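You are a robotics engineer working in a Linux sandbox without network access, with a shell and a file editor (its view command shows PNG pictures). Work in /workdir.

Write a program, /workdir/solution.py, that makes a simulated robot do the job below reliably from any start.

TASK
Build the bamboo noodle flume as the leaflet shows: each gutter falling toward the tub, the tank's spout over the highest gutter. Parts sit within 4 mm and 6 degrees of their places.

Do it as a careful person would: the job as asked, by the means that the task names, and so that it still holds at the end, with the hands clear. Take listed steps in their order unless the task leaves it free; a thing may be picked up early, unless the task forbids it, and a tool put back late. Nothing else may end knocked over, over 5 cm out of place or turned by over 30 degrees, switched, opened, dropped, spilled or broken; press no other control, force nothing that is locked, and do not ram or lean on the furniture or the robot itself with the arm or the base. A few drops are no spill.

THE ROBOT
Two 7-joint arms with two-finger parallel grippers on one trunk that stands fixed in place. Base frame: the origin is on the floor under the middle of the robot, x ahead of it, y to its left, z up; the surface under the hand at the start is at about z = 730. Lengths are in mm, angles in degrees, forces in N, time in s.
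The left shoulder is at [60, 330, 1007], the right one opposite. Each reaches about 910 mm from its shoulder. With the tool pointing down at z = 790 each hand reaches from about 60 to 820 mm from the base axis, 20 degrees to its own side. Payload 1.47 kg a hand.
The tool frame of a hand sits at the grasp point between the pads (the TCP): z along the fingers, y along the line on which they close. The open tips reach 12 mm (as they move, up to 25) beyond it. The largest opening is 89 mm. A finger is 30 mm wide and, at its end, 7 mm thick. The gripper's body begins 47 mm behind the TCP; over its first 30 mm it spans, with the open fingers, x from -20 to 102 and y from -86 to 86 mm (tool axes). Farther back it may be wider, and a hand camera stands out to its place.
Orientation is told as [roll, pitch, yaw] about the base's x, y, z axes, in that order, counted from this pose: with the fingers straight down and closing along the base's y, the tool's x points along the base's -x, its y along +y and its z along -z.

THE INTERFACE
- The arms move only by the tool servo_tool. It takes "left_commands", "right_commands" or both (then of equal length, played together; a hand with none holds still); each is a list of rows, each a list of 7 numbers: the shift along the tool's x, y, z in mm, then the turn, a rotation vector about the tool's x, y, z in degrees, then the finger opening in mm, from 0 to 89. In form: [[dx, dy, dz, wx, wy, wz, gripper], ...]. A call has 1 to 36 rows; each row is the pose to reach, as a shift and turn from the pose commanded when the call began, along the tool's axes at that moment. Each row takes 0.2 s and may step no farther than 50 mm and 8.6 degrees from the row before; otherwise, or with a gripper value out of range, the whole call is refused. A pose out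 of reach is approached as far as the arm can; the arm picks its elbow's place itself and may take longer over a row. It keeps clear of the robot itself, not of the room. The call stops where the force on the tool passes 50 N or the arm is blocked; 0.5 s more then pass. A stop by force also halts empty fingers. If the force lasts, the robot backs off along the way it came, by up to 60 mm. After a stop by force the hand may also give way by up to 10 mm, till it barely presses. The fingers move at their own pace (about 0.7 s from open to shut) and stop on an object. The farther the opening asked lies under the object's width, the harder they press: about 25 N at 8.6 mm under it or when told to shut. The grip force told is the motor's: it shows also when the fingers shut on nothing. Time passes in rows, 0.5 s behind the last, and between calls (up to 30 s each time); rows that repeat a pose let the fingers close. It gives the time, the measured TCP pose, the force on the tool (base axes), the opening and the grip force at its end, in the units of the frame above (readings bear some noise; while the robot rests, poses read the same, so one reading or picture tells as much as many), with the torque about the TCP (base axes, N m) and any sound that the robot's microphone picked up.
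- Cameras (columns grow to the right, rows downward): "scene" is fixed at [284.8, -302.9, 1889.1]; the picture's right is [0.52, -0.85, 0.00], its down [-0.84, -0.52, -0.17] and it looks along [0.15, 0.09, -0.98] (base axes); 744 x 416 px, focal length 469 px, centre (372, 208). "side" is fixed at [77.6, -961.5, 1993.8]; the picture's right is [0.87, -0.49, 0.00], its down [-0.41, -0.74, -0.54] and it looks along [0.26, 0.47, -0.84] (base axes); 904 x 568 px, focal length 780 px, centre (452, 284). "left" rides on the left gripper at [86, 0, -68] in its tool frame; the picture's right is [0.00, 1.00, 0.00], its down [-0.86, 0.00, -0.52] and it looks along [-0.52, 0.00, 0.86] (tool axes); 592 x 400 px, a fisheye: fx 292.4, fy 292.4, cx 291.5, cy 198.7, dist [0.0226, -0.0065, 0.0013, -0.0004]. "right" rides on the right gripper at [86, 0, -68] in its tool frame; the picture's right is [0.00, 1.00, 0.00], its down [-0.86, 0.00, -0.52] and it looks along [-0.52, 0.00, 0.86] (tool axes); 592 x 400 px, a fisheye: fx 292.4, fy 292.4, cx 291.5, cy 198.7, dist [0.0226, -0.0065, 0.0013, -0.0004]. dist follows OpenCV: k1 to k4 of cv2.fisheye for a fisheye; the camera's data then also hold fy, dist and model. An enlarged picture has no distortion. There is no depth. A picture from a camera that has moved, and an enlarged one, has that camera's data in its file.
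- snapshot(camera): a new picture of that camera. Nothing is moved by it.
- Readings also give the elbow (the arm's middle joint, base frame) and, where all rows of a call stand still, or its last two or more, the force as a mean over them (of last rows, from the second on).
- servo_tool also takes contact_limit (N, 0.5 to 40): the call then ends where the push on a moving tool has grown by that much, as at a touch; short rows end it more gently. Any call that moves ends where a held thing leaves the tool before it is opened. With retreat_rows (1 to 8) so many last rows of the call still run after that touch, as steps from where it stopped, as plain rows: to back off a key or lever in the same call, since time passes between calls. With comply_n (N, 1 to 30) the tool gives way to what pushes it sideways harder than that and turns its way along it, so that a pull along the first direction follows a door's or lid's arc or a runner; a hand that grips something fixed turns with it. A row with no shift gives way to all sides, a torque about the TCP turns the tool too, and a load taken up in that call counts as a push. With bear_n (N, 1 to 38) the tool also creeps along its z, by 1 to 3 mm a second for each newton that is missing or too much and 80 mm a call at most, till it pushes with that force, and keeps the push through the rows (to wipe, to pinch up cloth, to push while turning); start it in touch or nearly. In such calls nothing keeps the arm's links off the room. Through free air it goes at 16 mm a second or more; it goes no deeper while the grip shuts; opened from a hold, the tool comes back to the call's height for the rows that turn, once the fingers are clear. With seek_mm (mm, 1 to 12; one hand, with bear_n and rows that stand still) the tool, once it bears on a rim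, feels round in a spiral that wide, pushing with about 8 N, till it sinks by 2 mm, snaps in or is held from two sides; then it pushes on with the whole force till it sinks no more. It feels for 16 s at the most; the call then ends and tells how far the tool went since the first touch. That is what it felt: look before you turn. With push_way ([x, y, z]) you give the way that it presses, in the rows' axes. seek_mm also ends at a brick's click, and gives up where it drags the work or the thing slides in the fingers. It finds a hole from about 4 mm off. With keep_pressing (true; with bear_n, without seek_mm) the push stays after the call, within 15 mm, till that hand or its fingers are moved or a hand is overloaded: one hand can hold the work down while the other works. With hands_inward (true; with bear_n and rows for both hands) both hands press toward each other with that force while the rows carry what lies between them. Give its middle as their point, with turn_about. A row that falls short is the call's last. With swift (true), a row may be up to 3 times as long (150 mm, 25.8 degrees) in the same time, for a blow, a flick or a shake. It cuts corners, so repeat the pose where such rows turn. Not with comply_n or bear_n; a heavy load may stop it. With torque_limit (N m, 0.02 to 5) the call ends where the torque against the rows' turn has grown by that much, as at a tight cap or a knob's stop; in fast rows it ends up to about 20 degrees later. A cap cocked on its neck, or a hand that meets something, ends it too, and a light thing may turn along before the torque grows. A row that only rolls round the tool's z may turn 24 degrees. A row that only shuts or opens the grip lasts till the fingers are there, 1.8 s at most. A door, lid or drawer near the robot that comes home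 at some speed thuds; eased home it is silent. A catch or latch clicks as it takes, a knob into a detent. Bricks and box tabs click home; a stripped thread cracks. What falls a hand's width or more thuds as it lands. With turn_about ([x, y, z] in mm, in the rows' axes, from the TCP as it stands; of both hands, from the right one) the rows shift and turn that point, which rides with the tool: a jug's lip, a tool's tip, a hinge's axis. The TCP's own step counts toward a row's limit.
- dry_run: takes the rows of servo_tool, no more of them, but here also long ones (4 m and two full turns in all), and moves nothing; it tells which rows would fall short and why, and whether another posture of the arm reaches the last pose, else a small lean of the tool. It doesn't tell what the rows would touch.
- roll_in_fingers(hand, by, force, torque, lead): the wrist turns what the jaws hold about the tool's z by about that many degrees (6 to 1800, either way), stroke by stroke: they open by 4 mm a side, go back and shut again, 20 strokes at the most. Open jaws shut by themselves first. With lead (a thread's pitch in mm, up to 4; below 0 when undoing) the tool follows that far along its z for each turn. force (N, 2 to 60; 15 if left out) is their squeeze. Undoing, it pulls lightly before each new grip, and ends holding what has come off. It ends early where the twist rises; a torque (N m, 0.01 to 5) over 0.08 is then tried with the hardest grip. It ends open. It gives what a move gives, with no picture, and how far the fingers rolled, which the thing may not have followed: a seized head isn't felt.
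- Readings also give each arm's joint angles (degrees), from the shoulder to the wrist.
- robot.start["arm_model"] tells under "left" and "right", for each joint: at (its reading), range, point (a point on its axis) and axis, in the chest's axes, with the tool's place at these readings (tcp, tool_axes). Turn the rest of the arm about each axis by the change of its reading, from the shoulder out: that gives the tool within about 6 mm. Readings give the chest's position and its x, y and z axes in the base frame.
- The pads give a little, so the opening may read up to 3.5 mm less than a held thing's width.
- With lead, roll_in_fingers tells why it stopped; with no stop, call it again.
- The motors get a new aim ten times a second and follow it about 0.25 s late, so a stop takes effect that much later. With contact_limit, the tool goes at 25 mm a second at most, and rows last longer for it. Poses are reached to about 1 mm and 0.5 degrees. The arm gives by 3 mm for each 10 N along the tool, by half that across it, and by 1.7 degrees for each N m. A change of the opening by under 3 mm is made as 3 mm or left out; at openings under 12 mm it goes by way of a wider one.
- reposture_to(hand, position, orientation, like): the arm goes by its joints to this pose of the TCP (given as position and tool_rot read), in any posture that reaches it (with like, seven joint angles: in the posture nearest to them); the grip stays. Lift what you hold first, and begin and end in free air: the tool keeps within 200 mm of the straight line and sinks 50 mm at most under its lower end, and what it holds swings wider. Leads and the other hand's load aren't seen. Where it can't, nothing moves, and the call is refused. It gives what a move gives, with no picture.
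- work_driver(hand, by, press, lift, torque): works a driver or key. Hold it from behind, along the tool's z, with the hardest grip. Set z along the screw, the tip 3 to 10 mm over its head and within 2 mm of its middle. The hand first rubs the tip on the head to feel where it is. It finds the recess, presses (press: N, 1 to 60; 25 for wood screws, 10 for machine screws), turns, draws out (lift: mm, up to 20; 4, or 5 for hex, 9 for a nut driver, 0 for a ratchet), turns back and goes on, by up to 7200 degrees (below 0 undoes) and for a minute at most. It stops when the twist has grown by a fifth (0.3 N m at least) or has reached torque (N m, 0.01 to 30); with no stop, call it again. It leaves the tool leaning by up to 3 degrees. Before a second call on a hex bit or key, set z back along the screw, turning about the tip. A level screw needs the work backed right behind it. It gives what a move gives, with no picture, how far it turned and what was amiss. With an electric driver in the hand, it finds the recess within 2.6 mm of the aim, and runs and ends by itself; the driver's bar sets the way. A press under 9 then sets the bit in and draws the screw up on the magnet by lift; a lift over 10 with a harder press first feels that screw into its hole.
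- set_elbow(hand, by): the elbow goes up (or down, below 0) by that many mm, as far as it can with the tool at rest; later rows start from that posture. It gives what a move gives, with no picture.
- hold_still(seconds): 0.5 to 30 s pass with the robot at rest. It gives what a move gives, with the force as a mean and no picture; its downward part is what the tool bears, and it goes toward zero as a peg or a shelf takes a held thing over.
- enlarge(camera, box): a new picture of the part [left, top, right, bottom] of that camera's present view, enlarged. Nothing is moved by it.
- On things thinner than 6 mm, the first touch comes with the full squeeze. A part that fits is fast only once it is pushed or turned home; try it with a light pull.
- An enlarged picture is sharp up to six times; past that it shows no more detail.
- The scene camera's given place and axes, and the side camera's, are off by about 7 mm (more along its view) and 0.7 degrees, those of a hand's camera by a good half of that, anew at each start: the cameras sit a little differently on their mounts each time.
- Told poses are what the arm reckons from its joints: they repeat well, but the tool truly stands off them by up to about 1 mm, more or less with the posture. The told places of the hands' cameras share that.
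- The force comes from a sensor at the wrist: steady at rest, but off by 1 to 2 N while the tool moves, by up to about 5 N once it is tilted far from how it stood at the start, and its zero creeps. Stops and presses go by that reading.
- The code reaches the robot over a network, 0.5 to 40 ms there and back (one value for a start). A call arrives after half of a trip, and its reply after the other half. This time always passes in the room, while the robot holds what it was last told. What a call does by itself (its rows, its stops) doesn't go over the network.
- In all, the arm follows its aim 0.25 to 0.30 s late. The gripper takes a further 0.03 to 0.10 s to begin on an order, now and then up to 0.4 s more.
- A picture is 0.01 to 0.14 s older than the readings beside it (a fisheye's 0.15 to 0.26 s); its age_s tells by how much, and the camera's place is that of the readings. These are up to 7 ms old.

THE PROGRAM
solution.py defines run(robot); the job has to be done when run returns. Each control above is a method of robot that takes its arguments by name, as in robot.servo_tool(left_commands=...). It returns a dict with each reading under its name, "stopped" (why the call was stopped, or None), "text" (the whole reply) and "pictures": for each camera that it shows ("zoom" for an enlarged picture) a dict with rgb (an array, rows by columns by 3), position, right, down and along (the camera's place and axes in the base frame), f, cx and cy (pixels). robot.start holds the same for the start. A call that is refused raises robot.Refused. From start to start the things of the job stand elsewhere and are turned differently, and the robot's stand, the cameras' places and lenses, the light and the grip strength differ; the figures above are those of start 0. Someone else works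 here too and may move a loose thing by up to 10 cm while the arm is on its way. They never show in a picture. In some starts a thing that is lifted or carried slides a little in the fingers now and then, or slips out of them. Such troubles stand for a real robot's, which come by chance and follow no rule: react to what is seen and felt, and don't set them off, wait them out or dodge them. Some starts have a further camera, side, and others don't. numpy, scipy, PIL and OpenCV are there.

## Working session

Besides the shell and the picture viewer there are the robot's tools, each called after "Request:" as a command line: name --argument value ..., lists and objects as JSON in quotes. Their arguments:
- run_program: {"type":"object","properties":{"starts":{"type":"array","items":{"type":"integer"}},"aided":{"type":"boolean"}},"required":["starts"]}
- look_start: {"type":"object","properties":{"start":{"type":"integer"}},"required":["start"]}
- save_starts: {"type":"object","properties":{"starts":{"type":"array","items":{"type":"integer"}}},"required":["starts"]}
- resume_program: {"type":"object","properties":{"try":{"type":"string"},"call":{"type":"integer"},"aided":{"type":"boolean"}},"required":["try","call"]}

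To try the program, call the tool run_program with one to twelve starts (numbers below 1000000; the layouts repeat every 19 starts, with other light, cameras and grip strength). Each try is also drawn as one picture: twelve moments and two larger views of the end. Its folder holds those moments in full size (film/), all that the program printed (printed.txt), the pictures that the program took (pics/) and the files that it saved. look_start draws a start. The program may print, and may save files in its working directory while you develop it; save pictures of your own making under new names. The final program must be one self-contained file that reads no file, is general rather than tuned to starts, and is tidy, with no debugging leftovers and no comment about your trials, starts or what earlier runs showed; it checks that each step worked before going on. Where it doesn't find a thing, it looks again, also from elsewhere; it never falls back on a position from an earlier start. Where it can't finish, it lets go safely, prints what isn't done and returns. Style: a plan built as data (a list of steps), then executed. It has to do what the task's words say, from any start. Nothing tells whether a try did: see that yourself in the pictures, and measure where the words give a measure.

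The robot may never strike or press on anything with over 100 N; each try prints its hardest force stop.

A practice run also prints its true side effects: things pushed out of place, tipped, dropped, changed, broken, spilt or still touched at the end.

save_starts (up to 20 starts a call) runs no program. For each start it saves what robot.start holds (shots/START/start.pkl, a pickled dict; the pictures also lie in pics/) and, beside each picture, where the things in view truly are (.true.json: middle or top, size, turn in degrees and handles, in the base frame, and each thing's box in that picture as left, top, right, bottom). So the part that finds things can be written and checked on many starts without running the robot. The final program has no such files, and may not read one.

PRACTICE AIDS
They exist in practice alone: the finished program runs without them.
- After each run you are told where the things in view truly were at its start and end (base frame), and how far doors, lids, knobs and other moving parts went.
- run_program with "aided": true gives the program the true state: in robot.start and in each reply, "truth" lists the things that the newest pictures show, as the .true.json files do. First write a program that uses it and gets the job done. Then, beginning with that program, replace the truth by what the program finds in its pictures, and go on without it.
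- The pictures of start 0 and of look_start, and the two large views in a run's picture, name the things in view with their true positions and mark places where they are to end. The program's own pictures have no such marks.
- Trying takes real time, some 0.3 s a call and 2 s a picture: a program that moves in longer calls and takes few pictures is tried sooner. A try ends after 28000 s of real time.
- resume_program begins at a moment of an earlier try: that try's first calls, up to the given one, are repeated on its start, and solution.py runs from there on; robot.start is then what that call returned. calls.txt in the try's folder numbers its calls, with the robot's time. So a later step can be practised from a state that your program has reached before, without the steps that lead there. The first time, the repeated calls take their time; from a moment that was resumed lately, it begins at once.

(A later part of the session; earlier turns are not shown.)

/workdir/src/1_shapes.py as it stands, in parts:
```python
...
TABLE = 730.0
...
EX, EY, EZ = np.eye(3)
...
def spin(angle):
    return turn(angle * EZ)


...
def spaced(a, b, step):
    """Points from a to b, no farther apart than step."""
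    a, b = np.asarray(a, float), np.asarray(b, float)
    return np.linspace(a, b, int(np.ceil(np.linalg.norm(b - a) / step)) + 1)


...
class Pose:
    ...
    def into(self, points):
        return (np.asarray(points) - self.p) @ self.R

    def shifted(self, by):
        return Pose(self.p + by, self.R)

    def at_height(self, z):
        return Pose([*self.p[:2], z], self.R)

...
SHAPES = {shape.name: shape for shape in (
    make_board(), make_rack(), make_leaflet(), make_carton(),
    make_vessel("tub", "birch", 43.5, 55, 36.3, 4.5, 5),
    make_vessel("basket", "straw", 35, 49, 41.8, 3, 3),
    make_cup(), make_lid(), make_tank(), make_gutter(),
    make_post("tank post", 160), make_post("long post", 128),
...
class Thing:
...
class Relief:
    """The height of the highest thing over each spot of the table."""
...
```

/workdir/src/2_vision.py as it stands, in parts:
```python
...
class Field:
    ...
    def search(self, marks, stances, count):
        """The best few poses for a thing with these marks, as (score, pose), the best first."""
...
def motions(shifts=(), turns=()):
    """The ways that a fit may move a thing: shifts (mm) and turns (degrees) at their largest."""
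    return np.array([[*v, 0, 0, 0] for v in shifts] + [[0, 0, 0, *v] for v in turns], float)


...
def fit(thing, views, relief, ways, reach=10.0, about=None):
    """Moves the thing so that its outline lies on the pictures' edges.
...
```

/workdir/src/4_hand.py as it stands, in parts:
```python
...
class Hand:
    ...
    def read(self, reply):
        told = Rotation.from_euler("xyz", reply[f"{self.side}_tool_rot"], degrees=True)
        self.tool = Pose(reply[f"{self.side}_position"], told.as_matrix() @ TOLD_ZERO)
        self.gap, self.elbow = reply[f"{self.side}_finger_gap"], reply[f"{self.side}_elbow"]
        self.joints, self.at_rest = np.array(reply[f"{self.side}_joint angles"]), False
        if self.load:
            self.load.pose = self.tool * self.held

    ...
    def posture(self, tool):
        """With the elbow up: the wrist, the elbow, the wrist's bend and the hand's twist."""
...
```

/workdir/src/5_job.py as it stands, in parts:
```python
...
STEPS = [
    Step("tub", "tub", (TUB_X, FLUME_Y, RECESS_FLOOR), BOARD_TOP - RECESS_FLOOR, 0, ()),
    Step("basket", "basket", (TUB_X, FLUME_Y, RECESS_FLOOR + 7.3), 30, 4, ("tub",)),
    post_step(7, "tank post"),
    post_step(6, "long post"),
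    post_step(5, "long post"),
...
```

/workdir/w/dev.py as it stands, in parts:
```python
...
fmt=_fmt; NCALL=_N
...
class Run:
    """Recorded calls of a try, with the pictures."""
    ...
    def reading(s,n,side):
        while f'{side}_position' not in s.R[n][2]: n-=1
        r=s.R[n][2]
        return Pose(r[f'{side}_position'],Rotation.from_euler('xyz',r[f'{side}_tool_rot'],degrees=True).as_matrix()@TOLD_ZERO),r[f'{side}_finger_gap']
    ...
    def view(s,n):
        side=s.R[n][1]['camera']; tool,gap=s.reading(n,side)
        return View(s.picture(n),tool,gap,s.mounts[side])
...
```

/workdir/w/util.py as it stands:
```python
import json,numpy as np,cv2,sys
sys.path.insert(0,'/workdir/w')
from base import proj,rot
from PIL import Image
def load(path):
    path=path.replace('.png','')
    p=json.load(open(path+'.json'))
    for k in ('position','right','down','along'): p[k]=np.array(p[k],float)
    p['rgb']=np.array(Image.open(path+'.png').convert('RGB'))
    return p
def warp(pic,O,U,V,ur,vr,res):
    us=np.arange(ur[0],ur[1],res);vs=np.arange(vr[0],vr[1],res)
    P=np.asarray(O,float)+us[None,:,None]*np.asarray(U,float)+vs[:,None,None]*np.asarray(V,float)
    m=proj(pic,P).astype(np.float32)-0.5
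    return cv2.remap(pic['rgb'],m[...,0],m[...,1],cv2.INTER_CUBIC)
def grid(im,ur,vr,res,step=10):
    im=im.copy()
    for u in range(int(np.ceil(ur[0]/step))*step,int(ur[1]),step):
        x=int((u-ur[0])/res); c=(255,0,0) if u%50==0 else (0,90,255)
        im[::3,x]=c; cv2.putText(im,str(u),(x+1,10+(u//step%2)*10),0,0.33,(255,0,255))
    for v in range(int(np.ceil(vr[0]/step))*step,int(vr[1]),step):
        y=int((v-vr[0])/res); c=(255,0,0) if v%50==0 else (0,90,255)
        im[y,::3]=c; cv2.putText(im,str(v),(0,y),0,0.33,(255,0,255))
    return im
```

```bash
cd /workdir; cat w/build.py w/devtail.py w/drop.py w/ed.py w/lg.sh w/odd.py w/v.py; cat w/dev.py; cat w/t11.py
```

```text
import glob,sys
src=''.join(open(f).read() for f in sorted(glob.glob('/workdir/src/[1-9]_*.py')))
if 'final' in sys.argv: src=''.join(l for l in src.splitlines(True) if not l.rstrip().endswith('# DEV'))
else: src+=open('/workdir/w/devtail.py').read()
if 'drop' in sys.argv: src+=f'DROP = {sys.argv[2]}\n'+open('/workdir/w/drop.py').read()
open('/workdir/solution.py','w').write(src); compile(src,'solution.py','exec'); print(len(src.splitlines()),'lines')


import pickle as _pk, time as _tm, traceback as _tb
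_LOG = open("log.txt", "w")
_N = [0]
def _fmt(x):
    if isinstance(x, Thing): return f"<{x.kind} {_fmt(x.pose.p)} y{bearing(x.pose.R[:,0]):.1f} t{angle_between(x.pose.R[:,2],EZ):.0f}>"
    if isinstance(x, Pose):
        a = Rotation.from_matrix(x.R @ FINGERS_DOWN).as_euler("ZXY", degrees=True)
        return f"({x.p[0]:.0f},{x.p[1]:.0f},{x.p[2]:.0f} h{a[0]:.0f} l{-a[2]:.0f} r{a[1]:.0f})"
    if isinstance(x, np.ndarray): return "[" + " ".join(f"{v:.1f}" for v in x) + "]"
    if isinstance(x, (float, np.floating)): return f"{x:.2f}"
    return str(x)
def note(*a): print(f"{_N[0]:4d}", *map(_fmt, a), file=_LOG, flush=True)
class _Rec:
    def __init__(s, r):
        s.r = r; s.start = r.start; s.Refused = r.Refused; s.f = open("rec.pkl", "wb"); s.save("start", {}, r.start)
    def save(s, name, kw, reply):
        slim = dict(reply)
        if slim.get("pictures"): slim["pictures"] = {k: {a: b for a, b in p.items() if a != "rgb"} for k, p in slim["pictures"].items()}
        _pk.dump((name, kw, slim), s.f); s.f.flush()
    def __getattr__(s, name):
        def call(**kw):
            _N[0] += 1
            try: reply = getattr(s.r, name)(**kw)
            except s.Refused as e:
                note("REFUSED", name, e); s.save(name, kw, {"refused": str(e)}); raise
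            s.save(name, kw, reply)
            extra = [l for l in reply["text"].split("\n") if not l.startswith(("left_", "right_", "chest", "clock", "left joints", "right joints"))]
            if name != "snapshot" and extra and (name != "hold_still" or len(extra) > 1): note("  robot:", " | ".join(extra)[:230])
            return reply
        return call
_run = run
def run(robot):
    t = _tm.time(); c = _tm.process_time()
    try: _run(_Rec(robot))
    except Exception:
        note(_tb.format_exc()); print(_tb.format_exc()[-400:])
    note("real", _tm.time() - t, "cpu", _tm.process_time() - c)


_rng = np.random.default_rng(_tm.time_ns() % 2**32)
_dropped = Counter()
_travel = Hand.travel
def _dropping(self, goal, relief, floor=None, careful=False):
    kind = self.load.kind if self.load else None
    if kind and _dropped[kind] < STOCK[kind] and self.load.tilt < 5 and not getattr(self, "just", 0) and _rng.random() < DROP.get(kind, DROP[None]):
        _dropped[kind] += 1; self.just = 1
        track = self.route(goal, relief, TABLE + 70) + [goal]
        poses = [p for a, b in zip((self.tool, *track), track) for p in self.between(a, b, 30, 7.5)]
        k = int(_rng.integers(2, len(poses) + 1)); poses += [poses[-1]] * 3
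        if k > 12: self.send(poses[:k - 12]); poses = poses[k - 12:]; k = 12
        rows, undo = [], self.tool.inverse()
        for i, pose in enumerate(poses[:k + 2]):
            m = undo * pose
            rows.append([*map(float, m.p), *map(float, Rotation.from_matrix(m.R).as_rotvec(degrees=True)), self.opening if i < k - 1 else self.grip.width + 8])
        self.read(self.robot.servo_tool(**{f"{self.side}_commands": rows})); self.opening = self.grip.width + 8
        note("DROP", kind, self.load)
        raise Slipped(f"the {kind} was dropped on purpose")
    if kind: self.just = 0
    return _travel(self, goal, relief, floor, careful)
Hand.travel = _dropping
def edit(path, pairs):
    s=open('/workdir/src/'+path).read()
    for a,b in pairs:
        assert s.count(a)==1,(path,a,s.count(a))
        s=s.replace(a,b)
    open('/workdir/src/'+path,'w').write(s)
def between(path,a,b,new):
    s=open('/workdir/src/'+path).read(); i=s.index(a); j=s.index(b,i+1) if b else len(s)
    open('/workdir/src/'+path,'w').write(s[:i]+new+s[j:])
#!/bin/bash
# usage: lg.sh run from to
awk -v a=${2:-0} -v b=${3:-99999} '$1>=a && $1<=b' /workdir/runs/$1/log.txt | cut -c1-${4:-170}
import sys,re,glob,numpy as np
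# prints the unusual lines of logs
for d in sorted(glob.glob(f'/workdir/runs/{sys.argv[1]}*')):
    print('==',d.split('/')[-1]); el=0; last=None
    for l in open(d+'/log.txt'):
        w=l.split(); A=[np.array(a.split(),float) for a in re.findall(r'\[([-\d. e]*)\]',l)]; show=False
        if len(w)<2: continue
        k=w[1]
        if k=='robot:': show='times; it' not in l and 'as much as was asked' not in l
        elif k=='load': show=float(l.split(' foot')[0].split()[-1])<0.7 or np.linalg.norm(A[0])>3.5 or np.abs(A[1]).max()>4
        elif k=='confirm': show=float(l.split('> ')[1].split()[0])<0.8 or np.linalg.norm(A[1])>6
        elif k=='board': show=float(w[2])<0.85 or np.linalg.norm(A[0])>3
        elif k=='verify': show=float(l.split(' [')[0].split()[-1])<0.75 or np.linalg.norm(A[0])>2.6 or np.abs(A[1]).max()>3
        elif k=='lowered': show=abs(float(l.split(' [')[0].split()[-1]))>2.3
        elif k=='elbow': el+=1; show=float(w[4])>60
        elif k=='plan': show=float(re.search(r'(left|right) ([\d.]+)',l).group(2))>6
        elif k in('gap','mounts'): show=False
        elif k=='found': show=int(w[0])>110
        else: show=True
        if len(sys.argv)>2 and re.search(sys.argv[2],l): show=False
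        if show and l[5:]!=last: print(l.rstrip()[:165]); last=l[5:]
    print('   elbows',el)
from dev import *
# usage: v.py run cols scale call call ...  (next picture at or after each call)
r=Run(sys.argv[1]); cols=int(sys.argv[2]); s=float(sys.argv[3]); ims=[]
for a in sys.argv[4:]:
    n=min(k for k in r.files if k>=int(a)); im=r.rgb(n); W,H=int(592*s),int(400*s)
    k=min(W/im.shape[1],H/im.shape[0]); im=cv2.resize(im,None,fx=k,fy=k,interpolation=cv2.INTER_AREA if k<1 else cv2.INTER_CUBIC)[:H,:W]
    ims.append(label(np.pad(im,((0,H-im.shape[0]),(0,W-im.shape[1]),(0,0))),n))
sheet(ims,cols)
import sys,glob,json,time,re
sys.path.insert(0,'/workdir/w')
import numpy as np, cv2
from PIL import Image
from util import load
np.set_printoptions(precision=2,suppress=True,linewidth=200)
for f in sorted(glob.glob('/workdir/src/[1-9]_*.py')): exec(compile(open(f).read(),f,'exec'))
CAMT=Pose([86,0,-68],np.array([[0,1,0],[-0.8563,0,-0.5165],[-0.5165,0,0.8563]]).T)
def mkview(f,mount,gap=89):
    p=load(f); cam=Pose(p['position'],np.transpose([p[k] for k in ('right','down','along')]))
    v=View(p,cam*CAMT.inverse(),gap,mount); v.file=f; return v
def runviews(run):
    fs=[f for f in sorted(glob.glob(f'{run}/pics/*.png')) if '/000' not in f and 'zoom' not in f]
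    M=[np.zeros(6),np.zeros(6)]
    return [mkview(f,M[int('left' in f)]) for f in fs],M
PAL=np.array([[200,200,200],[220,120,40],[255,255,0],[0,200,0],[110,110,0],[20,20,20],[255,0,0],[255,0,255],[0,255,255],[0,0,255]])
def classimg(v):
    im=(v.colours@PAL+(1-v.colours.sum(1,keepdims=True))*255).reshape(400,592,3); im[~v.free]*=0.5; return im.astype(np.uint8)
def overlay(v,things,s=2,relief=None):
    im=cv2.resize(v.picture['rgb'],None,fx=s,fy=s,interpolation=cv2.INTER_CUBIC)
    for t in things:
        tr=Trace(v,t,Relief([o for o in things if o is not t]) if relief is None else relief,3)
        P=tr.points if len(t.shape.edges) else t.pose.out(np.vstack([m[2] for m in t.shape.marks]))
        for u in (v.project(P)+.5)*s-.5:
            cv2.circle(im,(int(u[0]*16),int(u[1]*16)),10,(255,0,255),-1,cv2.LINE_AA,4)
    return im
def crop(v,things,t,s=4,size=400,relief=None):
    im=overlay(v,things,s,relief); u=((v.project(t.middle)+.5)*s).astype(int)
    im=np.pad(im,((size,size),(size,size),(0,0))); u=np.clip(u,0,[592*s,400*s])+size
    return im[u[1]-size//2:u[1]+size//2,u[0]-size//2:u[0]+size//2]
def sheet(ims,cols,out='/workdir/w/m1.png'):
    ims=list(ims)+[np.zeros_like(ims[0])]*(-len(ims)%cols)
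    Image.fromarray(np.vstack([np.hstack(ims[i:i+cols]) for i in range(0,len(ims),cols)])).save(out)
_t=open('/workdir/w/devtail.py').read(); exec(_t[_t.index('def _fmt'):_t.index('def note')])
QUIET=[False]; _N=[0]
def note(*a):
    if not QUIET[0]: print(f"{_N[0]:4d}",*map(_fmt,a))
fmt=_fmt; NCALL=_N

import pickle,os
class Run:
    """Recorded calls of a try, with the pictures."""
    def __init__(s,name):
        s.dir=f'/workdir/runs/{name}'; s.R=[]; f=open(s.dir+'/rec.pkl','rb')
        while True:
            try: s.R.append(pickle.load(f))
            except Exception: break
        fs=sorted([x for x in glob.glob(s.dir+'/pics/*.png') if not os.path.basename(x).startswith('000')],key=lambda x:int(os.path.basename(x).split('_')[0]))
        sn=[i for i,r in enumerate(s.R) if r[0] in('snapshot','enlarge')]
        if len(fs)!=len(sn): print('pics',len(fs),'snaps',len(sn))
        s.files=dict(zip(sn,fs)) if len(fs)<=len(sn) else dict(zip(sn,fs[-len(sn):]))
        s.log=open(s.dir+'/log.txt').read().split('\n')
        m=[l for l in s.log if ' mounts ' in l]
        s.mounts={'left':np.zeros(6),'right':np.zeros(6)}
        if m:
            a=re.findall(r'\[([^\]]*)\]',m[0]); s.mounts={'left':np.array(a[0].split(),float),'right':np.array(a[1].split(),float)}
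    def reading(s,n,side):
        while f'{side}_position' not in s.R[n][2]: n-=1
        r=s.R[n][2]
        return Pose(r[f'{side}_position'],Rotation.from_euler('xyz',r[f'{side}_tool_rot'],degrees=True).as_matrix()@TOLD_ZERO),r[f'{side}_finger_gap']
    def rgb(s,n): return np.array(Image.open(s.files[n]).convert('RGB'))
    def picture(s,n):
        p=dict(next(iter(s.R[n][2]['pictures'].values()))); p['rgb']=s.rgb(n); return p
    def view(s,n):
        side=s.R[n][1]['camera']; tool,gap=s.reading(n,side)
        return View(s.picture(n),tool,gap,s.mounts[side])
def label(im,text):
    im=np.ascontiguousarray(im); cv2.putText(im,str(text),(4,16),0,0.55,(255,255,0),1,cv2.LINE_AA); return im
def draw(v,things,s=1,relief=None,col=(255,0,255)):
    im=v.picture['rgb'].copy() if s==1 else cv2.resize(v.picture['rgb'],None,fx=s,fy=s,interpolation=cv2.INTER_CUBIC)
    for t in things:
        tr=Trace(v,t,relief or Relief([]),3)
        for u in (v.project(tr.points)+.5)*s-.5: cv2.circle(im,(int(u[0]*16),int(u[1]*16)),22,col,-1,cv2.LINE_AA,4)
    return im
def held_at(r,n):
    """Nominal held pose from the HELD note before call n."""
    l=[l for l in r.log if ' HELD ' in l and int(l.split()[0])<=n][-1]; a=re.findall(r'\[([^\]]*)\]',l)
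    return Pose(np.array(a[0].split(),float),turn(np.array(a[1].split(),float)))
# planning coverage for fallen parts
exec(open('/workdir/w/dev.py').read())
from t2 import NAMES
QUIET[0]=True
class R: pass
n=sys.argv[1]; rng=np.random.default_rng(1)
def world(n):
    r=R(); r.start=pickle.load(open(f'shots/{n}/start.pkl','rb')); job=Job(r); w=job.world
    for l in open(f'runs/012_start{n}/log.txt'):
        m=re.search(r'^ *(\d+) found <([a-z ]+) \[([^\]]*)\] y([-\d.]+)',l)
        if m and int(m[1])<75:
            t=Thing(m[2],Pose(np.array(m[3].split(),float),spin(float(m[4])))); w.things.append(t)
            if t.kind not in FITTINGS: w.footholds.append(t.pose.p[:2])
    return job,w
job,w=world(n)
for s in STEPS:
    seat=w.board.pose*Pose(s.seat); t=w.loose(s.kind)[0]
    if s.name in sys.argv[2].split(','):
        res=[]; t0=time.time()
        while len(res)<int(sys.argv[3]):
            A=turn(rng.choice([-1,1])*72*EX) if s.kind=='gutter' else turn((84.3 if s.kind=='cup' else 90)*EY)@spin(rng.uniform(90,270))
            Rm=spin(rng.uniform(0,360))@A; z=-(t.shape.cloud@Rm[2]).min()
            t.pose=Pose([*(seat.p[:2]+rng.uniform([-270,-200],[60,200])),TABLE+z],Rm); rel=w.relief(t); tops=rel.under(t.hull,3)
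            if tops.max()>751: continue
            if tops.max()>731:
                if rel.under(t.middle)<731: continue
                t.pose=t.pose.shifted(20*EZ)
            try: p,d=job.choose([t],seat,[]); res.append(('D' if d else 'R' if p.goal.R[2,2]>.9 else 'L')+'%.0f'%p.cost)
            except Stuck: res.append('!!%s/%.0f'%(t.pose.p.round().astype(int).tolist(),bearing(t.pose.R[:,2])))
        print(s.name,*res,round(time.time()-t0))
    t.seat=Pose(s.seat); t.pose=seat
```

View /workdir/start0/pics/000_scene.png

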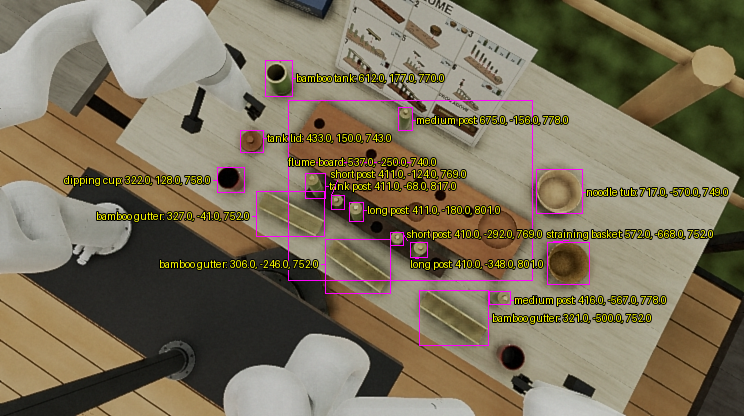

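```bash
cd /workdir; w/lg.sh 014_start10 600 760 150 | grep -v "guess\|times; it\|as much as was" | head -70; python3 - <<'E'
exec(open('/workdir/w/dev.py').read())
r=Run('014_start10')
last=None
for n,(name,kw,rep) in enumerate(r.R):
    if 380<n<1000:
        for t in rep.get('truth') or []:
            if t['name']=='medium post':
                s=(np.round(t['centre']).tolist(),round(t.get('tilt',0)))
                if not last or s not in last: print(n,s); last=(last or [])+[s]
E
```

```text
 631 elbow right 57.02 3.84 [54.0 -53.0 -42.0 144.0 -50.0 57.0 37.0] [16.0 -39.0 -14.0 148.0 -15.0 41.0 12.0] [-0.2 1.5 0.8]
 639 elbow left 106.47 6.88 [-8.0 -62.0 51.0 140.0 31.0 62.0 24.0] [39.0 -36.0 18.0 142.0 -17.0 56.0 63.0] [0.2 0.6 0.2]
 651 elbow right 87.32 5.13 [14.0 -49.0 -63.0 127.0 -24.0 59.0 -39.0] [-32.0 -20.0 -32.0 127.0 20.0 57.0 -72.0] [-0.1 0.8 -0.6]
 667 elbow right 42.97 4.80 [-0.0 -73.0 -25.0 158.0 -19.0 63.0 -10.0] [-28.0 -66.0 -7.0 159.0 10.0 61.0 -35.0] [0.4 0.7 0.3]
 669 TROUBLE post 1 no short post is to be seen
 674 confirm <gutter [304.8 -621.6 730.0] y-99.2 t0> 1.00 [-0.7 -1.0 -0.0]
 674 plan middle gutter right 1.25 True (305,-622,764 h-99 l-0 r0) (552,-290,856 h-89 l-0 r0)
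 681 confirm <gutter [304.5 -621.4 730.1] y-99.2 t0> 1.00 [-0.3 0.2 0.1]
 684 gap 43.20 [0.3 -0.1 0.3]
 687 load gutter 0.98 foot [0.0 -1.6 0.5] rot [-1.1 -0.4 0.0] 43.20
 693 load gutter 0.99 foot [-0.0 0.7 0.0] rot [1.1 -0.0 0.2] 43.20
 694 board 1.00 [-1.0 -0.4 -0.1]
 699 lowered gutter 2.47 [-0.7 0.2] (0, 0)
 700 pressed gutter 1.67 [1.3 -0.3] (0, 0)
 702 load gutter 0.99 foot [-1.5 0.3 0.4] rot [0.9 -2.0 0.1] 43.20
 706 board 0.95 [0.1 0.0 -0.2]
 707 verify middle gutter 1.00 [0.4 0.3 1.5] [0.4 2.1 -0.3]
 717 confirm <gutter [320.5 -355.8 729.6] y-88.2 t0> 1.00 [0.4 0.2 -0.4]
 717 plan highest gutter left 2.81 True (320,-354,767 h-88 l15 r0) (549,-149,892 h-89 l15 r0)
 724 confirm <gutter [320.5 -355.6 729.8] y-88.1 t0> 1.00 [-0.1 0.2 0.2]
 730 gap 43.50 [-0.7 0.3 0.0]
 733 load gutter 0.99 foot [-0.2 0.6 0.1] rot [0.5 -0.3 0.4] 43.50
 737 load gutter 1.00 foot [0.3 -0.8 -0.0] rot [-0.8 0.3 -0.2] 43.50
 738 board 1.00 [1.1 1.4 -1.2]
 743 lowered gutter -0.27 [0.2 -0.4] (0, 0)
 745 load gutter 0.98 foot [-0.2 0.2 0.0] rot [0.2 -0.3 0.1] 43.50
 749 board 1.00 [0.7 -0.2 -0.7]
 750 verify highest gutter 0.99 [0.0 -0.4 -0.5] [-0.2 0.2 0.3]
381 ([727.0, -496.0, 778.0], 0)
381 ([526.0, -248.0, 798.0], 0)
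391 ([526.0, -248.0, 820.0], 0)
394 ([527.0, -248.0, 869.0], 0)
395 ([552.0, -250.0, 869.0], 0)
396 ([551.0, -250.0, 828.0], 0)
397 ([552.0, -251.0, 829.0], 0)
400 ([551.0, -250.0, 805.0], 0)
401 ([551.0, -250.0, 785.0], 0)
428 ([727.0, -496.0, 779.0], 0)
429 ([727.0, -496.0, 801.0], 0)
430 ([727.0, -496.0, 800.0], 0)
432 ([664.0, -435.0, 890.0], 0)
433 ([550.0, -330.0, 796.0], 18)
434 ([551.0, -301.0, 771.0], 68)
434 ([552.0, -241.0, 786.0], 14)
470 ([550.0, -301.0, 793.0], 68)
471 ([550.0, -301.0, 792.0], 68)
473 ([551.0, -301.0, 864.0], 68)
474 ([553.0, -330.0, 850.0], 0)
475 ([553.0, -330.0, 830.0], 0)
479 ([552.0, -331.0, 805.0], 1)
480 ([552.0, -330.0, 785.0], 0)
483 ([552.0, -331.0, 785.0], 0)
521 ([552.0, -241.0, 786.0], 13)
699 ([552.0, -330.0, 785.0], 1)
699 ([553.0, -240.0, 786.0], 14)
700 ([553.0, -330.0, 785.0], 1)
700 ([554.0, -241.0, 786.0], 14)
703 ([554.0, -241.0, 786.0], 13)
```

```bash
cd /workdir; cat runs/01[234]*/log.txt | grep "robot:\|REFUSED" | cut -c6- | sed 's/[-0-9.]\+/N/g' | cut -c1-200 | sort | uniq -c | sort -rn | head -30; grep -n "other arm\|trunk\|itself" runs/01[234]*/log.txt | cut -c1-220 | head -20
```

```text
   2298   robot: N times; it has an f, cx and cy of its own
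    205   robot: stopped in row N (right hand): the force on the tool changed by as much as was asked; the commanded pose now lies on the row's line, as far along as the tool got
     77   robot: stopped in row N (left hand): the force on the tool changed by as much as was asked; the commanded pose now lies on the row's line, as far along as the tool got
     20   robot: right hand out of reach, approached as far as the arm can: row N
      6   robot: right hand out of reach, approached as far as the arm can: row N (row N: the arm would meet the other arm; short by N mm and N degrees)
      6   robot: left hand out of reach, approached as far as the arm can: row N (row N: the arm would meet the other arm; short by N mm and N degrees)
      6   robot: heard: thud
      4   robot: stopped in row N (left hand): the held thing left the tool; the commanded pose is now the measured one
      3   robot: stopped in row N (right hand): the held thing left the tool; the commanded pose is now the measured one
      2   robot: left hand out of reach, approached as far as the arm can: row N
      1   robot: right hand out of reach, approached as far as the arm can: row N (row N: joint N at its end (N is at the shoulder); short by N mm and N degrees)
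      1   robot: heard: thud, thud, thud, thud
      1   robot: heard: thud, thud
      1   robot: heard: thud | stopped in row N (right hand): the held thing left the tool; the commanded pose is now the measured one
runs/014_start11/log.txt:246: 507   robot: right hand out of reach, approached as far as the arm can: row 15 (row 15: the arm would meet the other arm; short by 2.0 mm and 3.0 degrees)
runs/014_start11/log.txt:252: 520   robot: right hand out of reach, approached as far as the arm can: row 15 (row 15: the arm would meet the other arm; short by 3.0 mm and 3.0 degrees)
runs/014_start11/log.txt:270: 564   robot: right hand out of reach, approached as far as the arm can: row 15 (row 15: the arm would meet the other arm; short by 3.0 mm and 3.0 degrees)
runs/014_start11/log.txt:276: 577   robot: right hand out of reach, approached as far as the arm can: row 15 (row 15: the arm would meet the other arm; short by 2.0 mm and 3.0 degrees)
runs/014_start11/log.txt:306: 646   robot: right hand out of reach, approached as far as the arm can: row 15 (row 15: the arm would meet the other arm; short by 3.0 mm and 3.0 degrees)
runs/014_start11/log.txt:528:1030   robot: right hand out of reach, approached as far as the arm can: row 19 (row 19: the arm would meet the other arm; short by 6.0 mm and 8.0 degrees)
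runs/014_start17/log.txt:411: 770   robot: left hand out of reach, approached as far as the arm can: row 7 (row 7: the arm would meet the other arm; short by 16.0 mm and 0.0 degrees)
runs/014_start17/log.txt:413: 771   robot: left hand out of reach, approached as far as the arm can: row 1 (row 1: the arm would meet the other arm; short by 22.0 mm and 0.0 degrees)
runs/014_start17/log.txt:416: 775   robot: left hand out of reach, approached as far as the arm can: row 1 (row 1: the arm would meet the other arm; short by 6.0 mm and 0.0 degrees)
runs/014_start17/log.txt:418: 776   robot: left hand out of reach, approached as far as the arm can: row 1 (row 1: the arm would meet the other arm; short by 37.0 mm and 0.0 degrees)
runs/014_start17/log.txt:419: 777   robot: left hand out of reach, approached as far as the arm can: row 1 (row 1: the arm would meet the other arm; short by 35.0 mm and 0.0 degrees)
runs/014_start17/log.txt:421: 778   robot: left hand out of reach, approached as far as the arm can: row 1 (row 1: the arm would meet the other arm; short by 37.0 mm and 0.0 degrees)
```

View /workdir/start0/pics/000_side.png

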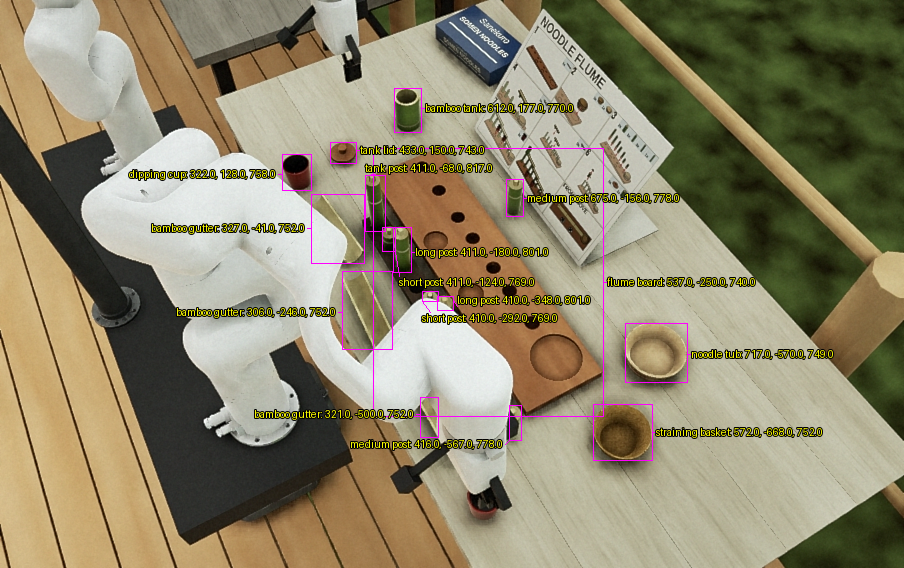

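```bash
cd /workdir; python3 - <<'E'
exec(open('/workdir/w/dev.py').read())
class R: pass
for run,ns in (('014_start11',[507,520,1030]),('014_start17',[770,771,776,778])):
    r=Run(run); rb=R(); rb.start=r.R[0][2]
    for n in ns:
        side=[k for k in r.R[n][1] if 'commands' in k][0].split('_')[0]
        h=Hand(rb,side); tool,_=r.reading(n,side); w,e,b,t=h.posture(tool)
        o='left' if side=='right' else 'right'
        other=h.shoulder*[1,-1,1]
        print(n,side,fmt(tool),'wrist',w.round(),'room',np.linalg.norm((spaced(tool.p,w,30)-other)[:,:2],axis=1).min().round(),'other at',fmt(r.reading(n,o)[0]),np.round(r.R[n][2][o+'_elbow']),np.round(r.R[n][2][side+'_joint angles']))
# smallest room in normal runs
for d in sorted(glob.glob('runs/013*')):
    r=Run(d.split('/')[1]); rb=R(); rb.start=r.R[0][2]; m=[]
    for n,(name,kw,rep) in enumerate(r.R):
        if name=='servo_tool' and 'refused' not in rep:
            side=[k for k in kw if 'commands' in k][0].split('_')[0]; h=Hand(rb,side); tool,_=r.reading(n,side); w=h.posture(tool)[0]
            m.append(np.linalg.norm((spaced(tool.p,w,30)-h.shoulder*[1,-1,1])[:,:2],axis=1).min())
    print(d,np.sort(m)[[0,5,20]].round())
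E
w/lg.sh 014_start17 755 790 190 | grep -v "guess\|times; it"; tail -30 runs/014_start17/log.txt | cut -c1-150 | grep -v "^ *\^"
```

```text
507 right (330,178,936 h-13 l47 r-0) wrist [ 159.  147. 1128.] room 208.0 other at (240,639,1082 h60 l10 r0) [ -58.  280. 1276.] [ 60.  24.  22. 101. -60.  74. 120.]
520 right (329,178,937 h-12 l47 r0) wrist [ 160.  145. 1129.] room 211.0 other at (240,639,1082 h60 l10 r0) [ -58.  280. 1276.] [ 53.  25.  30. 101. -62.  76. 121.]
1030 right (330,193,936 h-32 l48 r0) wrist [ 163.  221. 1132.] room 150.0 other at (240,640,1080 h60 l10 r0) [ -43.  268. 1279.] [ 45.  52.  59.  76. -78. 111. 134.]
770 left (386,-335,859 h-82 l3 r59) wrist [ 183. -278. 1008.] room 134.0 other at (240,-640,1081 h-60 l10 r-0) [ -92. -319. 1262.] [ 71.  62.  16.  56. -78.  76.  25.]
771 left (386,-335,859 h-82 l3 r59) wrist [ 183. -278. 1008.] room 134.0 other at (240,-640,1081 h-60 l10 r-0) [ -92. -319. 1262.] [ 71.  62.  16.  56. -78.  76.  25.]
776 left (387,-334,860 h-82 l3 r59) wrist [ 184. -276. 1008.] room 135.0 other at (240,-640,1081 h-60 l10 r-0) [ -92. -319. 1262.] [ 71.  62.  15.  57. -77.  76.  25.]
778 left (387,-334,859 h-82 l3 r59) wrist [ 183. -276. 1008.] room 135.0 other at (240,-640,1081 h-60 l10 r-0) [ -92. -319. 1262.] [ 71.  62.  15.  57. -77.  76.  25.]
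runs/013_start1 [457. 486. 498.]
runs/013_start4 [351. 392. 456.]
runs/013_start5 [299. 302. 375.]
runs/013_start6 [382. 384. 459.]
runs/013_start7 [326. 381. 473.]
runs/013_start8 [259. 274. 374.]
 757 confirm <gutter [536.5 -338.6 765.2] y-85.2 t76> 0.81 [1.4 3.7 -3.5]
 757 plan middle gutter left 26.90 False (489,-302,800 h-83 l3 r55) (302,-361,778 h-83 l3 r55)
 762 confirm <gutter [535.1 -342.3 768.9] y-85.0 t79> 0.99 [-1.5 -3.7 3.7]
 765 gap 3.90 [-0.4 0.1 0.5]
 768 load gutter 0.89 foot [1.1 2.7 -4.1] rot [-5.9 -0.2 0.7] 3.90
 770   robot: left hand out of reach, approached as far as the arm can: row 7 (row 7: the arm would meet the other arm; short by 16.0 mm and 0.0 degrees)
 770 ASIDE the left arm can't reach its goal
 771   robot: left hand out of reach, approached as far as the arm can: row 1 (row 1: the arm would meet the other arm; short by 22.0 mm and 0.0 degrees)
 772   robot: stopped in row 18 (left hand): the force on the tool changed by as much as was asked; the commanded pose now lies on the row's line, as far along as the tool got
 774 TROUBLE middle gutter the left arm can't reach its goal
 775   robot: left hand out of reach, approached as far as the arm can: row 1 (row 1: the arm would meet the other arm; short by 6.0 mm and 0.0 degrees)
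 775 UNFOLD left [71.0 62.0 15.0 57.0 -77.0 76.0 25.0]
 776   robot: left hand out of reach, approached as far as the arm can: row 1 (row 1: the arm would meet the other arm; short by 37.0 mm and 0.0 degrees)
 777   robot: left hand out of reach, approached as far as the arm can: row 1 (row 1: the arm would meet the other arm; short by 35.0 mm and 0.0 degrees)
 777 UNFOLD left [71.0 62.0 15.0 57.0 -77.0 76.0 25.0]
 778   robot: left hand out of reach, approached as far as the arm can: row 1 (row 1: the arm would meet the other arm; short by 37.0 mm and 0.0 degrees)
 778 Traceback (most recent call last):
 778 real 1266.04 cpu 127.23
 775   robot: left hand out of reach, approached as far as the arm can: row 1 (row 1: the arm would meet the other arm; short by 6.0 mm and 0.0 degree
 775 UNFOLD left [71.0 62.0 15.0 57.0 -77.0 76.0 25.0]
 776   robot: left hand out of reach, approached as far as the arm can: row 1 (row 1: the arm would meet the other arm; short by 37.0 mm and 0.0 degre
 777   robot: left hand out of reach, approached as far as the arm can: row 1 (row 1: the arm would meet the other arm; short by 35.0 mm and 0.0 degre
 777 UNFOLD left [71.0 62.0 15.0 57.0 -77.0 76.0 25.0]
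 778   robot: left hand out of reach, approached as far as the arm can: row 1 (row 1: the arm would meet the other arm; short by 37.0 mm and 0.0 degre
 778 Traceback (most recent call last):
  File "solution.py", line 1877, in run
    try: _run(_Rec(robot))
         ~~~~^^^^^^^^^^^^^
  File "solution.py", line 1839, in run
    job.clear_hands()
    ~~~~~~~~~~~~~~~^^
  File "solution.py", line 1830, in clear_hands
    hand.park(self.world.relief())
    ~~~~~~~~~^^^^^^^^^^^^^^^^^^^^^
  File "solution.py", line 1230, in park
    self.unfold()
    ~~~~~~~~~~~^^
  File "solution.py", line 1210, in unfold
    self.rise(max(1080 - self.tool.p[2], 1))
    ~~~~~~~~~^^^^^^^^^^^^^^^^^^^^^^^^^^^^^^^
  File "solution.py", line 1180, in rise
    self.go(self.tool.shifted(by * EZ))
    ~~~~~~~^^^^^^^^^^^^^^^^^^^^^^^^^^^^
  File "solution.py", line 1142, in go
    raise Trouble(f"the {self.side} arm can't reach its goal")
<run_path>.Trouble: the left arm can't reach its goal

 778 real 1266.04 cpu 127.23
```

```bash
cd /workdir; python3 - <<'E'
import glob,re,numpy as np
for d in sorted(glob.glob('runs/01[34]*')):
    for l in open(d+'/log.txt'):
        if ' verify ' in l:
            A=[np.array(a.split(),float) for a in re.findall(r'\[([-\d. e]*)\]',l)]
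            if np.linalg.norm(A[0])>3.2 or np.abs(A[1]).max()>4.5: print(d[5:],l.rstrip()[:120])
E
w/lg.sh 014_start17 690 757 150 | grep -v "guess\|times; it"
```

```text
013_start4  772 verify basket 0.97 [-1.9 0.1 3.2] [1.5 4.9 0.0]
013_start5  724 verify basket 0.99 [1.6 1.8 5.2] [2.2 0.4 0.0]
013_start7  587 verify tank 0.45 [1.9 3.3 3.5] [0.3 1.1 -1.9]
013_start7  594 verify tank 0.20 [3.5 1.4 2.6] [1.1 2.3 -0.8]
013_start7  598 verify tank 0.12 [-2.2 0.2 9.7] [-1.1 -0.8 -0.8]
013_start7  602 verify tank 0.22 [1.0 -2.6 -3.2] [-1.3 -0.2 0.5]
013_start7  707 verify basket 1.00 [0.7 0.9 7.6] [-1.1 -1.0 0.0]
013_start7  834 verify basket 1.00 [0.7 0.8 7.5] [-1.3 -1.2 0.0]
013_start7  840 verify basket 1.00 [-0.5 0.7 7.5] [-0.6 0.0 0.0]
013_start8  656 verify basket 0.96 [0.9 2.3 4.3] [3.9 3.0 0.0]
013_start8  662 verify basket 1.00 [1.8 0.5 1.7] [-4.8 -0.7 0.1]
013_start8  668 verify basket 1.00 [1.5 -0.1 3.3] [-5.6 -3.7 0.1]
014_start10 1194 verify middle gutter 0.96 [4.1 -5.4 -6.3] [-7.3 1.9 0.6]
014_start10 1368 verify middle gutter 0.96 [4.2 -5.7 -7.0] [-7.5 1.9 0.7]
014_start11  992 verify middle gutter 0.95 [4.4 -4.9 -7.7] [-8.1 -0.1 0.8]
014_start11 1390 verify lowest gutter 0.99 [4.9 -4.5 -11.2] [-5.5 -4.7 0.4]
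014_start11 1397 verify lowest gutter 0.96 [3.6 -7.6 -16.4] [-7.8 -4.1 0.3]
014_start11 1401 verify lowest gutter 1.00 [-0.2 -1.6 -7.3] [0.6 -3.9 -0.0]
014_start11 1405 verify lowest gutter 1.00 [-0.6 -3.1 -8.7] [-1.1 -4.0 0.0]
014_start11 1440 verify lowest gutter 0.67 [-2.3 -1.7 5.8] [-17.0 -4.0 0.8]
014_start11 1447 verify lowest gutter 0.69 [0.9 3.0 -1.9] [-6.1 4.7 0.9]
014_start11 1452 verify lowest gutter 0.73 [-3.3 2.9 3.9] [6.3 -0.6 1.0]
014_start11 1459 verify lowest gutter 0.61 [-1.8 1.3 -7.0] [-0.3 -4.2 0.2]
014_start11 1512 verify lowest gutter 0.58 [-3.7 0.4 3.3] [-13.5 -4.0 0.4]
014_start11 1518 verify lowest gutter 0.72 [-1.8 0.0 -4.5] [-9.1 -4.1 0.3]
014_start11 1522 verify lowest gutter 0.68 [-1.1 3.2 0.8] [-9.1 2.0 0.8]
014_start11 1526 verify lowest gutter 0.66 [-2.0 1.4 -4.6] [-3.3 -4.4 0.2]
014_start11 1557 verify lowest gutter 0.60 [-6.8 -1.3 4.8] [-15.4 -4.1 1.0]
014_start11 1563 verify lowest gutter 0.70 [0.1 -1.4 -4.7] [-10.6 -3.8 0.8]
014_start11 1567 verify lowest gutter 0.73 [4.1 2.4 -1.7] [-7.9 4.2 1.3]
014_start11 1571 verify lowest gutter 0.70 [-1.5 -1.1 -5.9] [-7.8 -5.2 0.9]
014_start11 1604 verify lowest gutter 0.60 [-0.3 0.2 3.5] [-14.1 -3.9 0.7]
014_start11 1610 verify lowest gutter 0.71 [-2.2 0.4 -3.9] [-8.4 -4.1 0.5]
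014_start11 1614 verify lowest gutter 0.74 [-7.4 3.2 5.9] [-8.5 -2.0 0.5]
014_start11 1618 verify lowest gutter 0.68 [-1.5 0.4 -5.3] [-5.8 -4.3 0.4]
014_start11 1651 verify lowest gutter 0.69 [-4.0 -0.4 2.5] [-11.9 -4.0 0.6]
014_start11 1657 verify lowest gutter 0.70 [1.3 -1.4 -4.8] [-10.1 -3.8 0.5]
014_start11 1661 verify lowest gutter 0.75 [0.8 1.2 -7.2] [-12.2 -2.0 1.0]
014_start11 1665 verify lowest gutter 0.71 [-2.0 -1.2 -5.9] [-8.1 -5.0 0.6]
014_start11 1701 verify lowest gutter 0.71 [-10.1 -1.7 3.0] [-13.1 -3.9 0.2]
014_start11 1707 verify lowest gutter 0.70 [-1.1 -2.3 -4.6] [-10.5 -3.9 0.1]
014_start11 1711 verify lowest gutter 0.69 [5.2 1.1 -3.4] [-7.8 3.8 0.6]
014_start11 1715 verify lowest gutter 0.98 [-0.9 0.7 -7.3] [-9.5 -4.0 0.1]
014_start11 1720 verify basket 0.14 [-1.1 1.0 3.2] [-1.4 1.7 -0.0]
014_start11 1724 verify basket 0.36 [2.2 -1.2 29.0] [1.1 -2.8 0.0]
014_start11 1730 verify basket 0.22 [0.7 0.9 17.2] [-2.3 -3.0 -0.0]
014_start11 1806 verify middle gutter 0.23 [-0.7 3.4 0.2] [1.1 -0.4 1.3]
014_start11 1810 verify middle gutter 0.39 [-0.6 1.5 11.1] [-1.3 -4.8 -2.8]
014_start11 1814 verify middle gutter 0.23 [-0.5 2.8 -1.8] [0.1 -5.1 3.4]
014_start11 1871 verify highest gutter 0.18 [-2.1 1.0 4.0] [0.1 -2.4 -2.7]
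014_start11 1875 verify highest gutter 0.48 [-0.4 -1.5 13.5] [-6.8 0.1 -2.8]
014_start11 1879 verify highest gutter 0.18 [1.1 2.6 -3.0] [1.1 -5.7 -1.0]
014_start11 1904 verify lid 0.06 [-0.8 0.5 7.6] [0.2 -0.1 -0.0]
014_start11 1908 verify lid 0.07 [-1.6 -1.4 4.1] [-1.3 0.1 -0.0]
014_start11 1912 verify lid 0.45 [0.3 -0.5 -1.1] [7.2 -3.6 -0.1]
014_start13  891 verify first cup 1.00 [0.6 5.3 3.7] [11.1 0.1 -0.0]
014_start13  896 verify first cup 0.79 [3.5 1.4 -6.9] [4.0 -1.8 0.1]
014_start13  903 verify first cup 0.98 [0.5 5.6 3.7] [10.6 0.2 0.1]
014_start13 1006 verify lowest gutter 0.97 [3.6 -4.7 -8.1] [-7.8 0.1 0.5]
014_start13 1014 verify middle gutter 0.98 [2.3 -3.1 -3.4] [-2.8 0.5 -0.4]
014_start16 1074 verify lowest gutter 0.99 [-0.6 1.2 3.1] [2.1 0.0 -0.3]
 700 confirm <gutter [536.6 -337.8 762.0] y-85.2 t76> 0.83 [1.8 0.5 -1.3]
 700 plan middle gutter left 27.43 False (489,-301,797 h-85 l1 r55) (302,-362,779 h-85 l1 r55)
 707 confirm <gutter [535.2 -342.3 768.6] y-85.0 t79> 0.98 [-1.4 -4.5 6.6]
 707 TROUBLE middle gutter the gutter wasn't where it had been
 713 confirm <gutter [536.6 -337.6 761.7] y-85.2 t76> 0.78 [1.4 4.7 -6.9]
 713 plan middle gutter left 27.33 False (489,-301,797 h-84 l1 r55) (302,-362,779 h-84 l1 r55)
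 718 confirm <gutter [535.3 -342.3 768.5] y-85.2 t79> 0.98 [-1.3 -4.7 6.8]
 718 TROUBLE middle gutter the gutter wasn't where it had been
 724 confirm <gutter [536.6 -338.4 764.7] y-85.2 t76> 0.80 [1.3 3.9 -3.8]
 724 plan middle gutter left 26.65 False (489,-301,799 h-82 l4 r55) (301,-361,779 h-82 l4 r55)
 729 confirm <gutter [535.0 -342.2 768.8] y-85.0 t79> 0.99 [-1.6 -3.8 4.1]
 729 TROUBLE middle gutter the gutter wasn't where it had been
 735 confirm <gutter [536.3 -338.0 764.4] y-85.2 t76> 0.84 [1.3 4.2 -4.4]
 735 plan middle gutter left 26.93 False (489,-301,799 h-83 l3 r55) (302,-361,778 h-83 l3 r55)
 740 confirm <gutter [535.4 -342.1 768.5] y-85.0 t79> 0.99 [-0.9 -4.1 4.1]
 740 TROUBLE middle gutter the gutter wasn't where it had been
 746 confirm <gutter [536.6 -338.2 765.1] y-85.2 t76> 0.80 [1.2 3.9 -3.4]
 746 plan middle gutter left 27.02 False (489,-301,800 h-83 l2 r55) (302,-362,778 h-83 l2 r55)
 751 confirm <gutter [535.2 -342.3 768.7] y-85.0 t79> 0.99 [-1.4 -4.1 3.6]
 751 TROUBLE middle gutter the gutter wasn't where it had been
 757 confirm <gutter [536.5 -338.6 765.2] y-85.2 t76> 0.81 [1.4 3.7 -3.5]
 757 plan middle gutter left 26.90 False (489,-302,800 h-83 l3 r55) (302,-361,778 h-83 l3 r55)
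```

```bash
cd /workdir/w; cp -r ../src src_v4; cat > t20.py <<'E'
exec(open('/workdir/w/dev.py').read())
def truth(r,n,name):
    for k in range(n,0,-1):
        ts=[t for t in r.R[k][2].get('truth') or [] if name in t['name']]
        if ts: return ts
for run,n,step in (('014_start10',1194,10),('014_start10',1368,10),('014_start13',1006,9),('014_start11',992,10),('014_start13',1014,10)):
    r=Run(run); s=STEPS[step]
    m=re.search(r'<board \[([^\]]*)\] y([-\d.]+)',[l for l in r.log if ' mounts ' in l][0]); B=Pose(np.array(m[1].split(),float),spin(float(m[2])))
    v=r.view(n); things=[Thing('board',B)]+[Thing(q.kind,B*Pose(q.seat)) for q in STEPS if q is not s and (q.kind!='gutter' or 1)][:(13 if n>1000 else 10)]
    w=r.view(n-1); b=Thing('board',B); about=np.array([*v.tool.p[:2],750]); fit(b,[w],Relief(things[1:]),motions([4*EX,4*EY,2*EZ],[.6*EZ]),8,about)
    goal=b.pose.at_height(TABLE)*Pose(s.seat); rel=Relief(things); sh=SHAPES['gutter']; swing=min(4,np.degrees(4/sh.radius))
    ways=motions(3.5*np.eye(3),[swing*EX,swing*EY,2*swing*EZ])
    for z,k in ((0,1),(5.5,1),(11,1),(0,.3)):
        t=Thing('gutter',goal.shifted(z*EZ)); q,e=fit(t,[v],rel,k*ways,6)
        print(run,n,z,k,round(q,2),round(e),fmt(goal.into(t.middle)-sh.height/2*EZ),fmt(Rotation.from_matrix(goal.R.T@t.pose.R).as_rotvec(degrees=True)))
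E
python3 t20.py
```

```text
014_start10 1194 0 1 0.96 663 [4.0 -5.4 -6.2] [-7.2 1.9 0.6]
014_start10 1194 5.5 1 0.96 671 [2.9 -3.6 -3.7] [-3.9 2.0 0.3]
014_start10 1194 11 1 0.96 675 [0.6 -0.8 1.1] [-0.3 1.5 0.3]
014_start10 1194 0 0.3 0.97 681 [2.3 -3.0 -2.6] [-2.9 1.9 0.3]
014_start10 1368 0 1 0.96 663 [4.0 -5.7 -7.0] [-7.5 1.9 0.7]
014_start10 1368 5.5 1 0.96 666 [2.9 -4.0 -4.6] [-4.3 2.0 0.3]
014_start10 1368 11 1 0.94 670 [-0.3 0.7 3.4] [1.4 1.9 -0.1]
014_start10 1368 0 0.3 0.97 684 [2.2 -2.9 -2.9] [-2.8 1.9 0.2]
014_start13 1006 0 1 0.97 672 [3.9 -4.9 -8.3] [-8.0 0.0 0.5]
014_start13 1006 5.5 1 0.99 697 [2.8 -2.2 -4.4] [-3.3 0.5 0.0]
014_start13 1006 11 1 0.82 493 [-0.5 -2.3 6.0] [-12.3 0.5 0.8]
014_start13 1006 0 0.3 1.0 703 [2.6 -2.2 -4.3] [-3.3 0.3 0.1]
014_start11 992 0 1 0.91 741 [0.3 -0.3 -0.4] [-0.6 -0.6 0.5]
014_start11 992 5.5 1 0.92 745 [0.4 -0.1 -0.1] [-0.4 -0.3 0.4]
014_start11 992 11 1 0.71 438 [-1.9 -1.8 6.7] [-10.5 0.2 0.9]
014_start11 992 0 0.3 0.91 737 [0.4 -0.2 -0.3] [-0.5 -0.5 0.5]
014_start13 1014 0 1 0.99 710 [2.8 -2.3 -2.2] [-1.8 0.9 -0.6]
014_start13 1014 5.5 1 0.96 716 [0.0 0.2 2.2] [1.0 -0.1 -0.4]
014_start13 1014 11 1 0.96 715 [0.1 0.3 2.3] [1.2 -0.1 -0.4]
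014_start13 1014 0 0.3 0.98 700 [1.9 -1.6 -1.0] [-1.1 0.5 -0.5]
```

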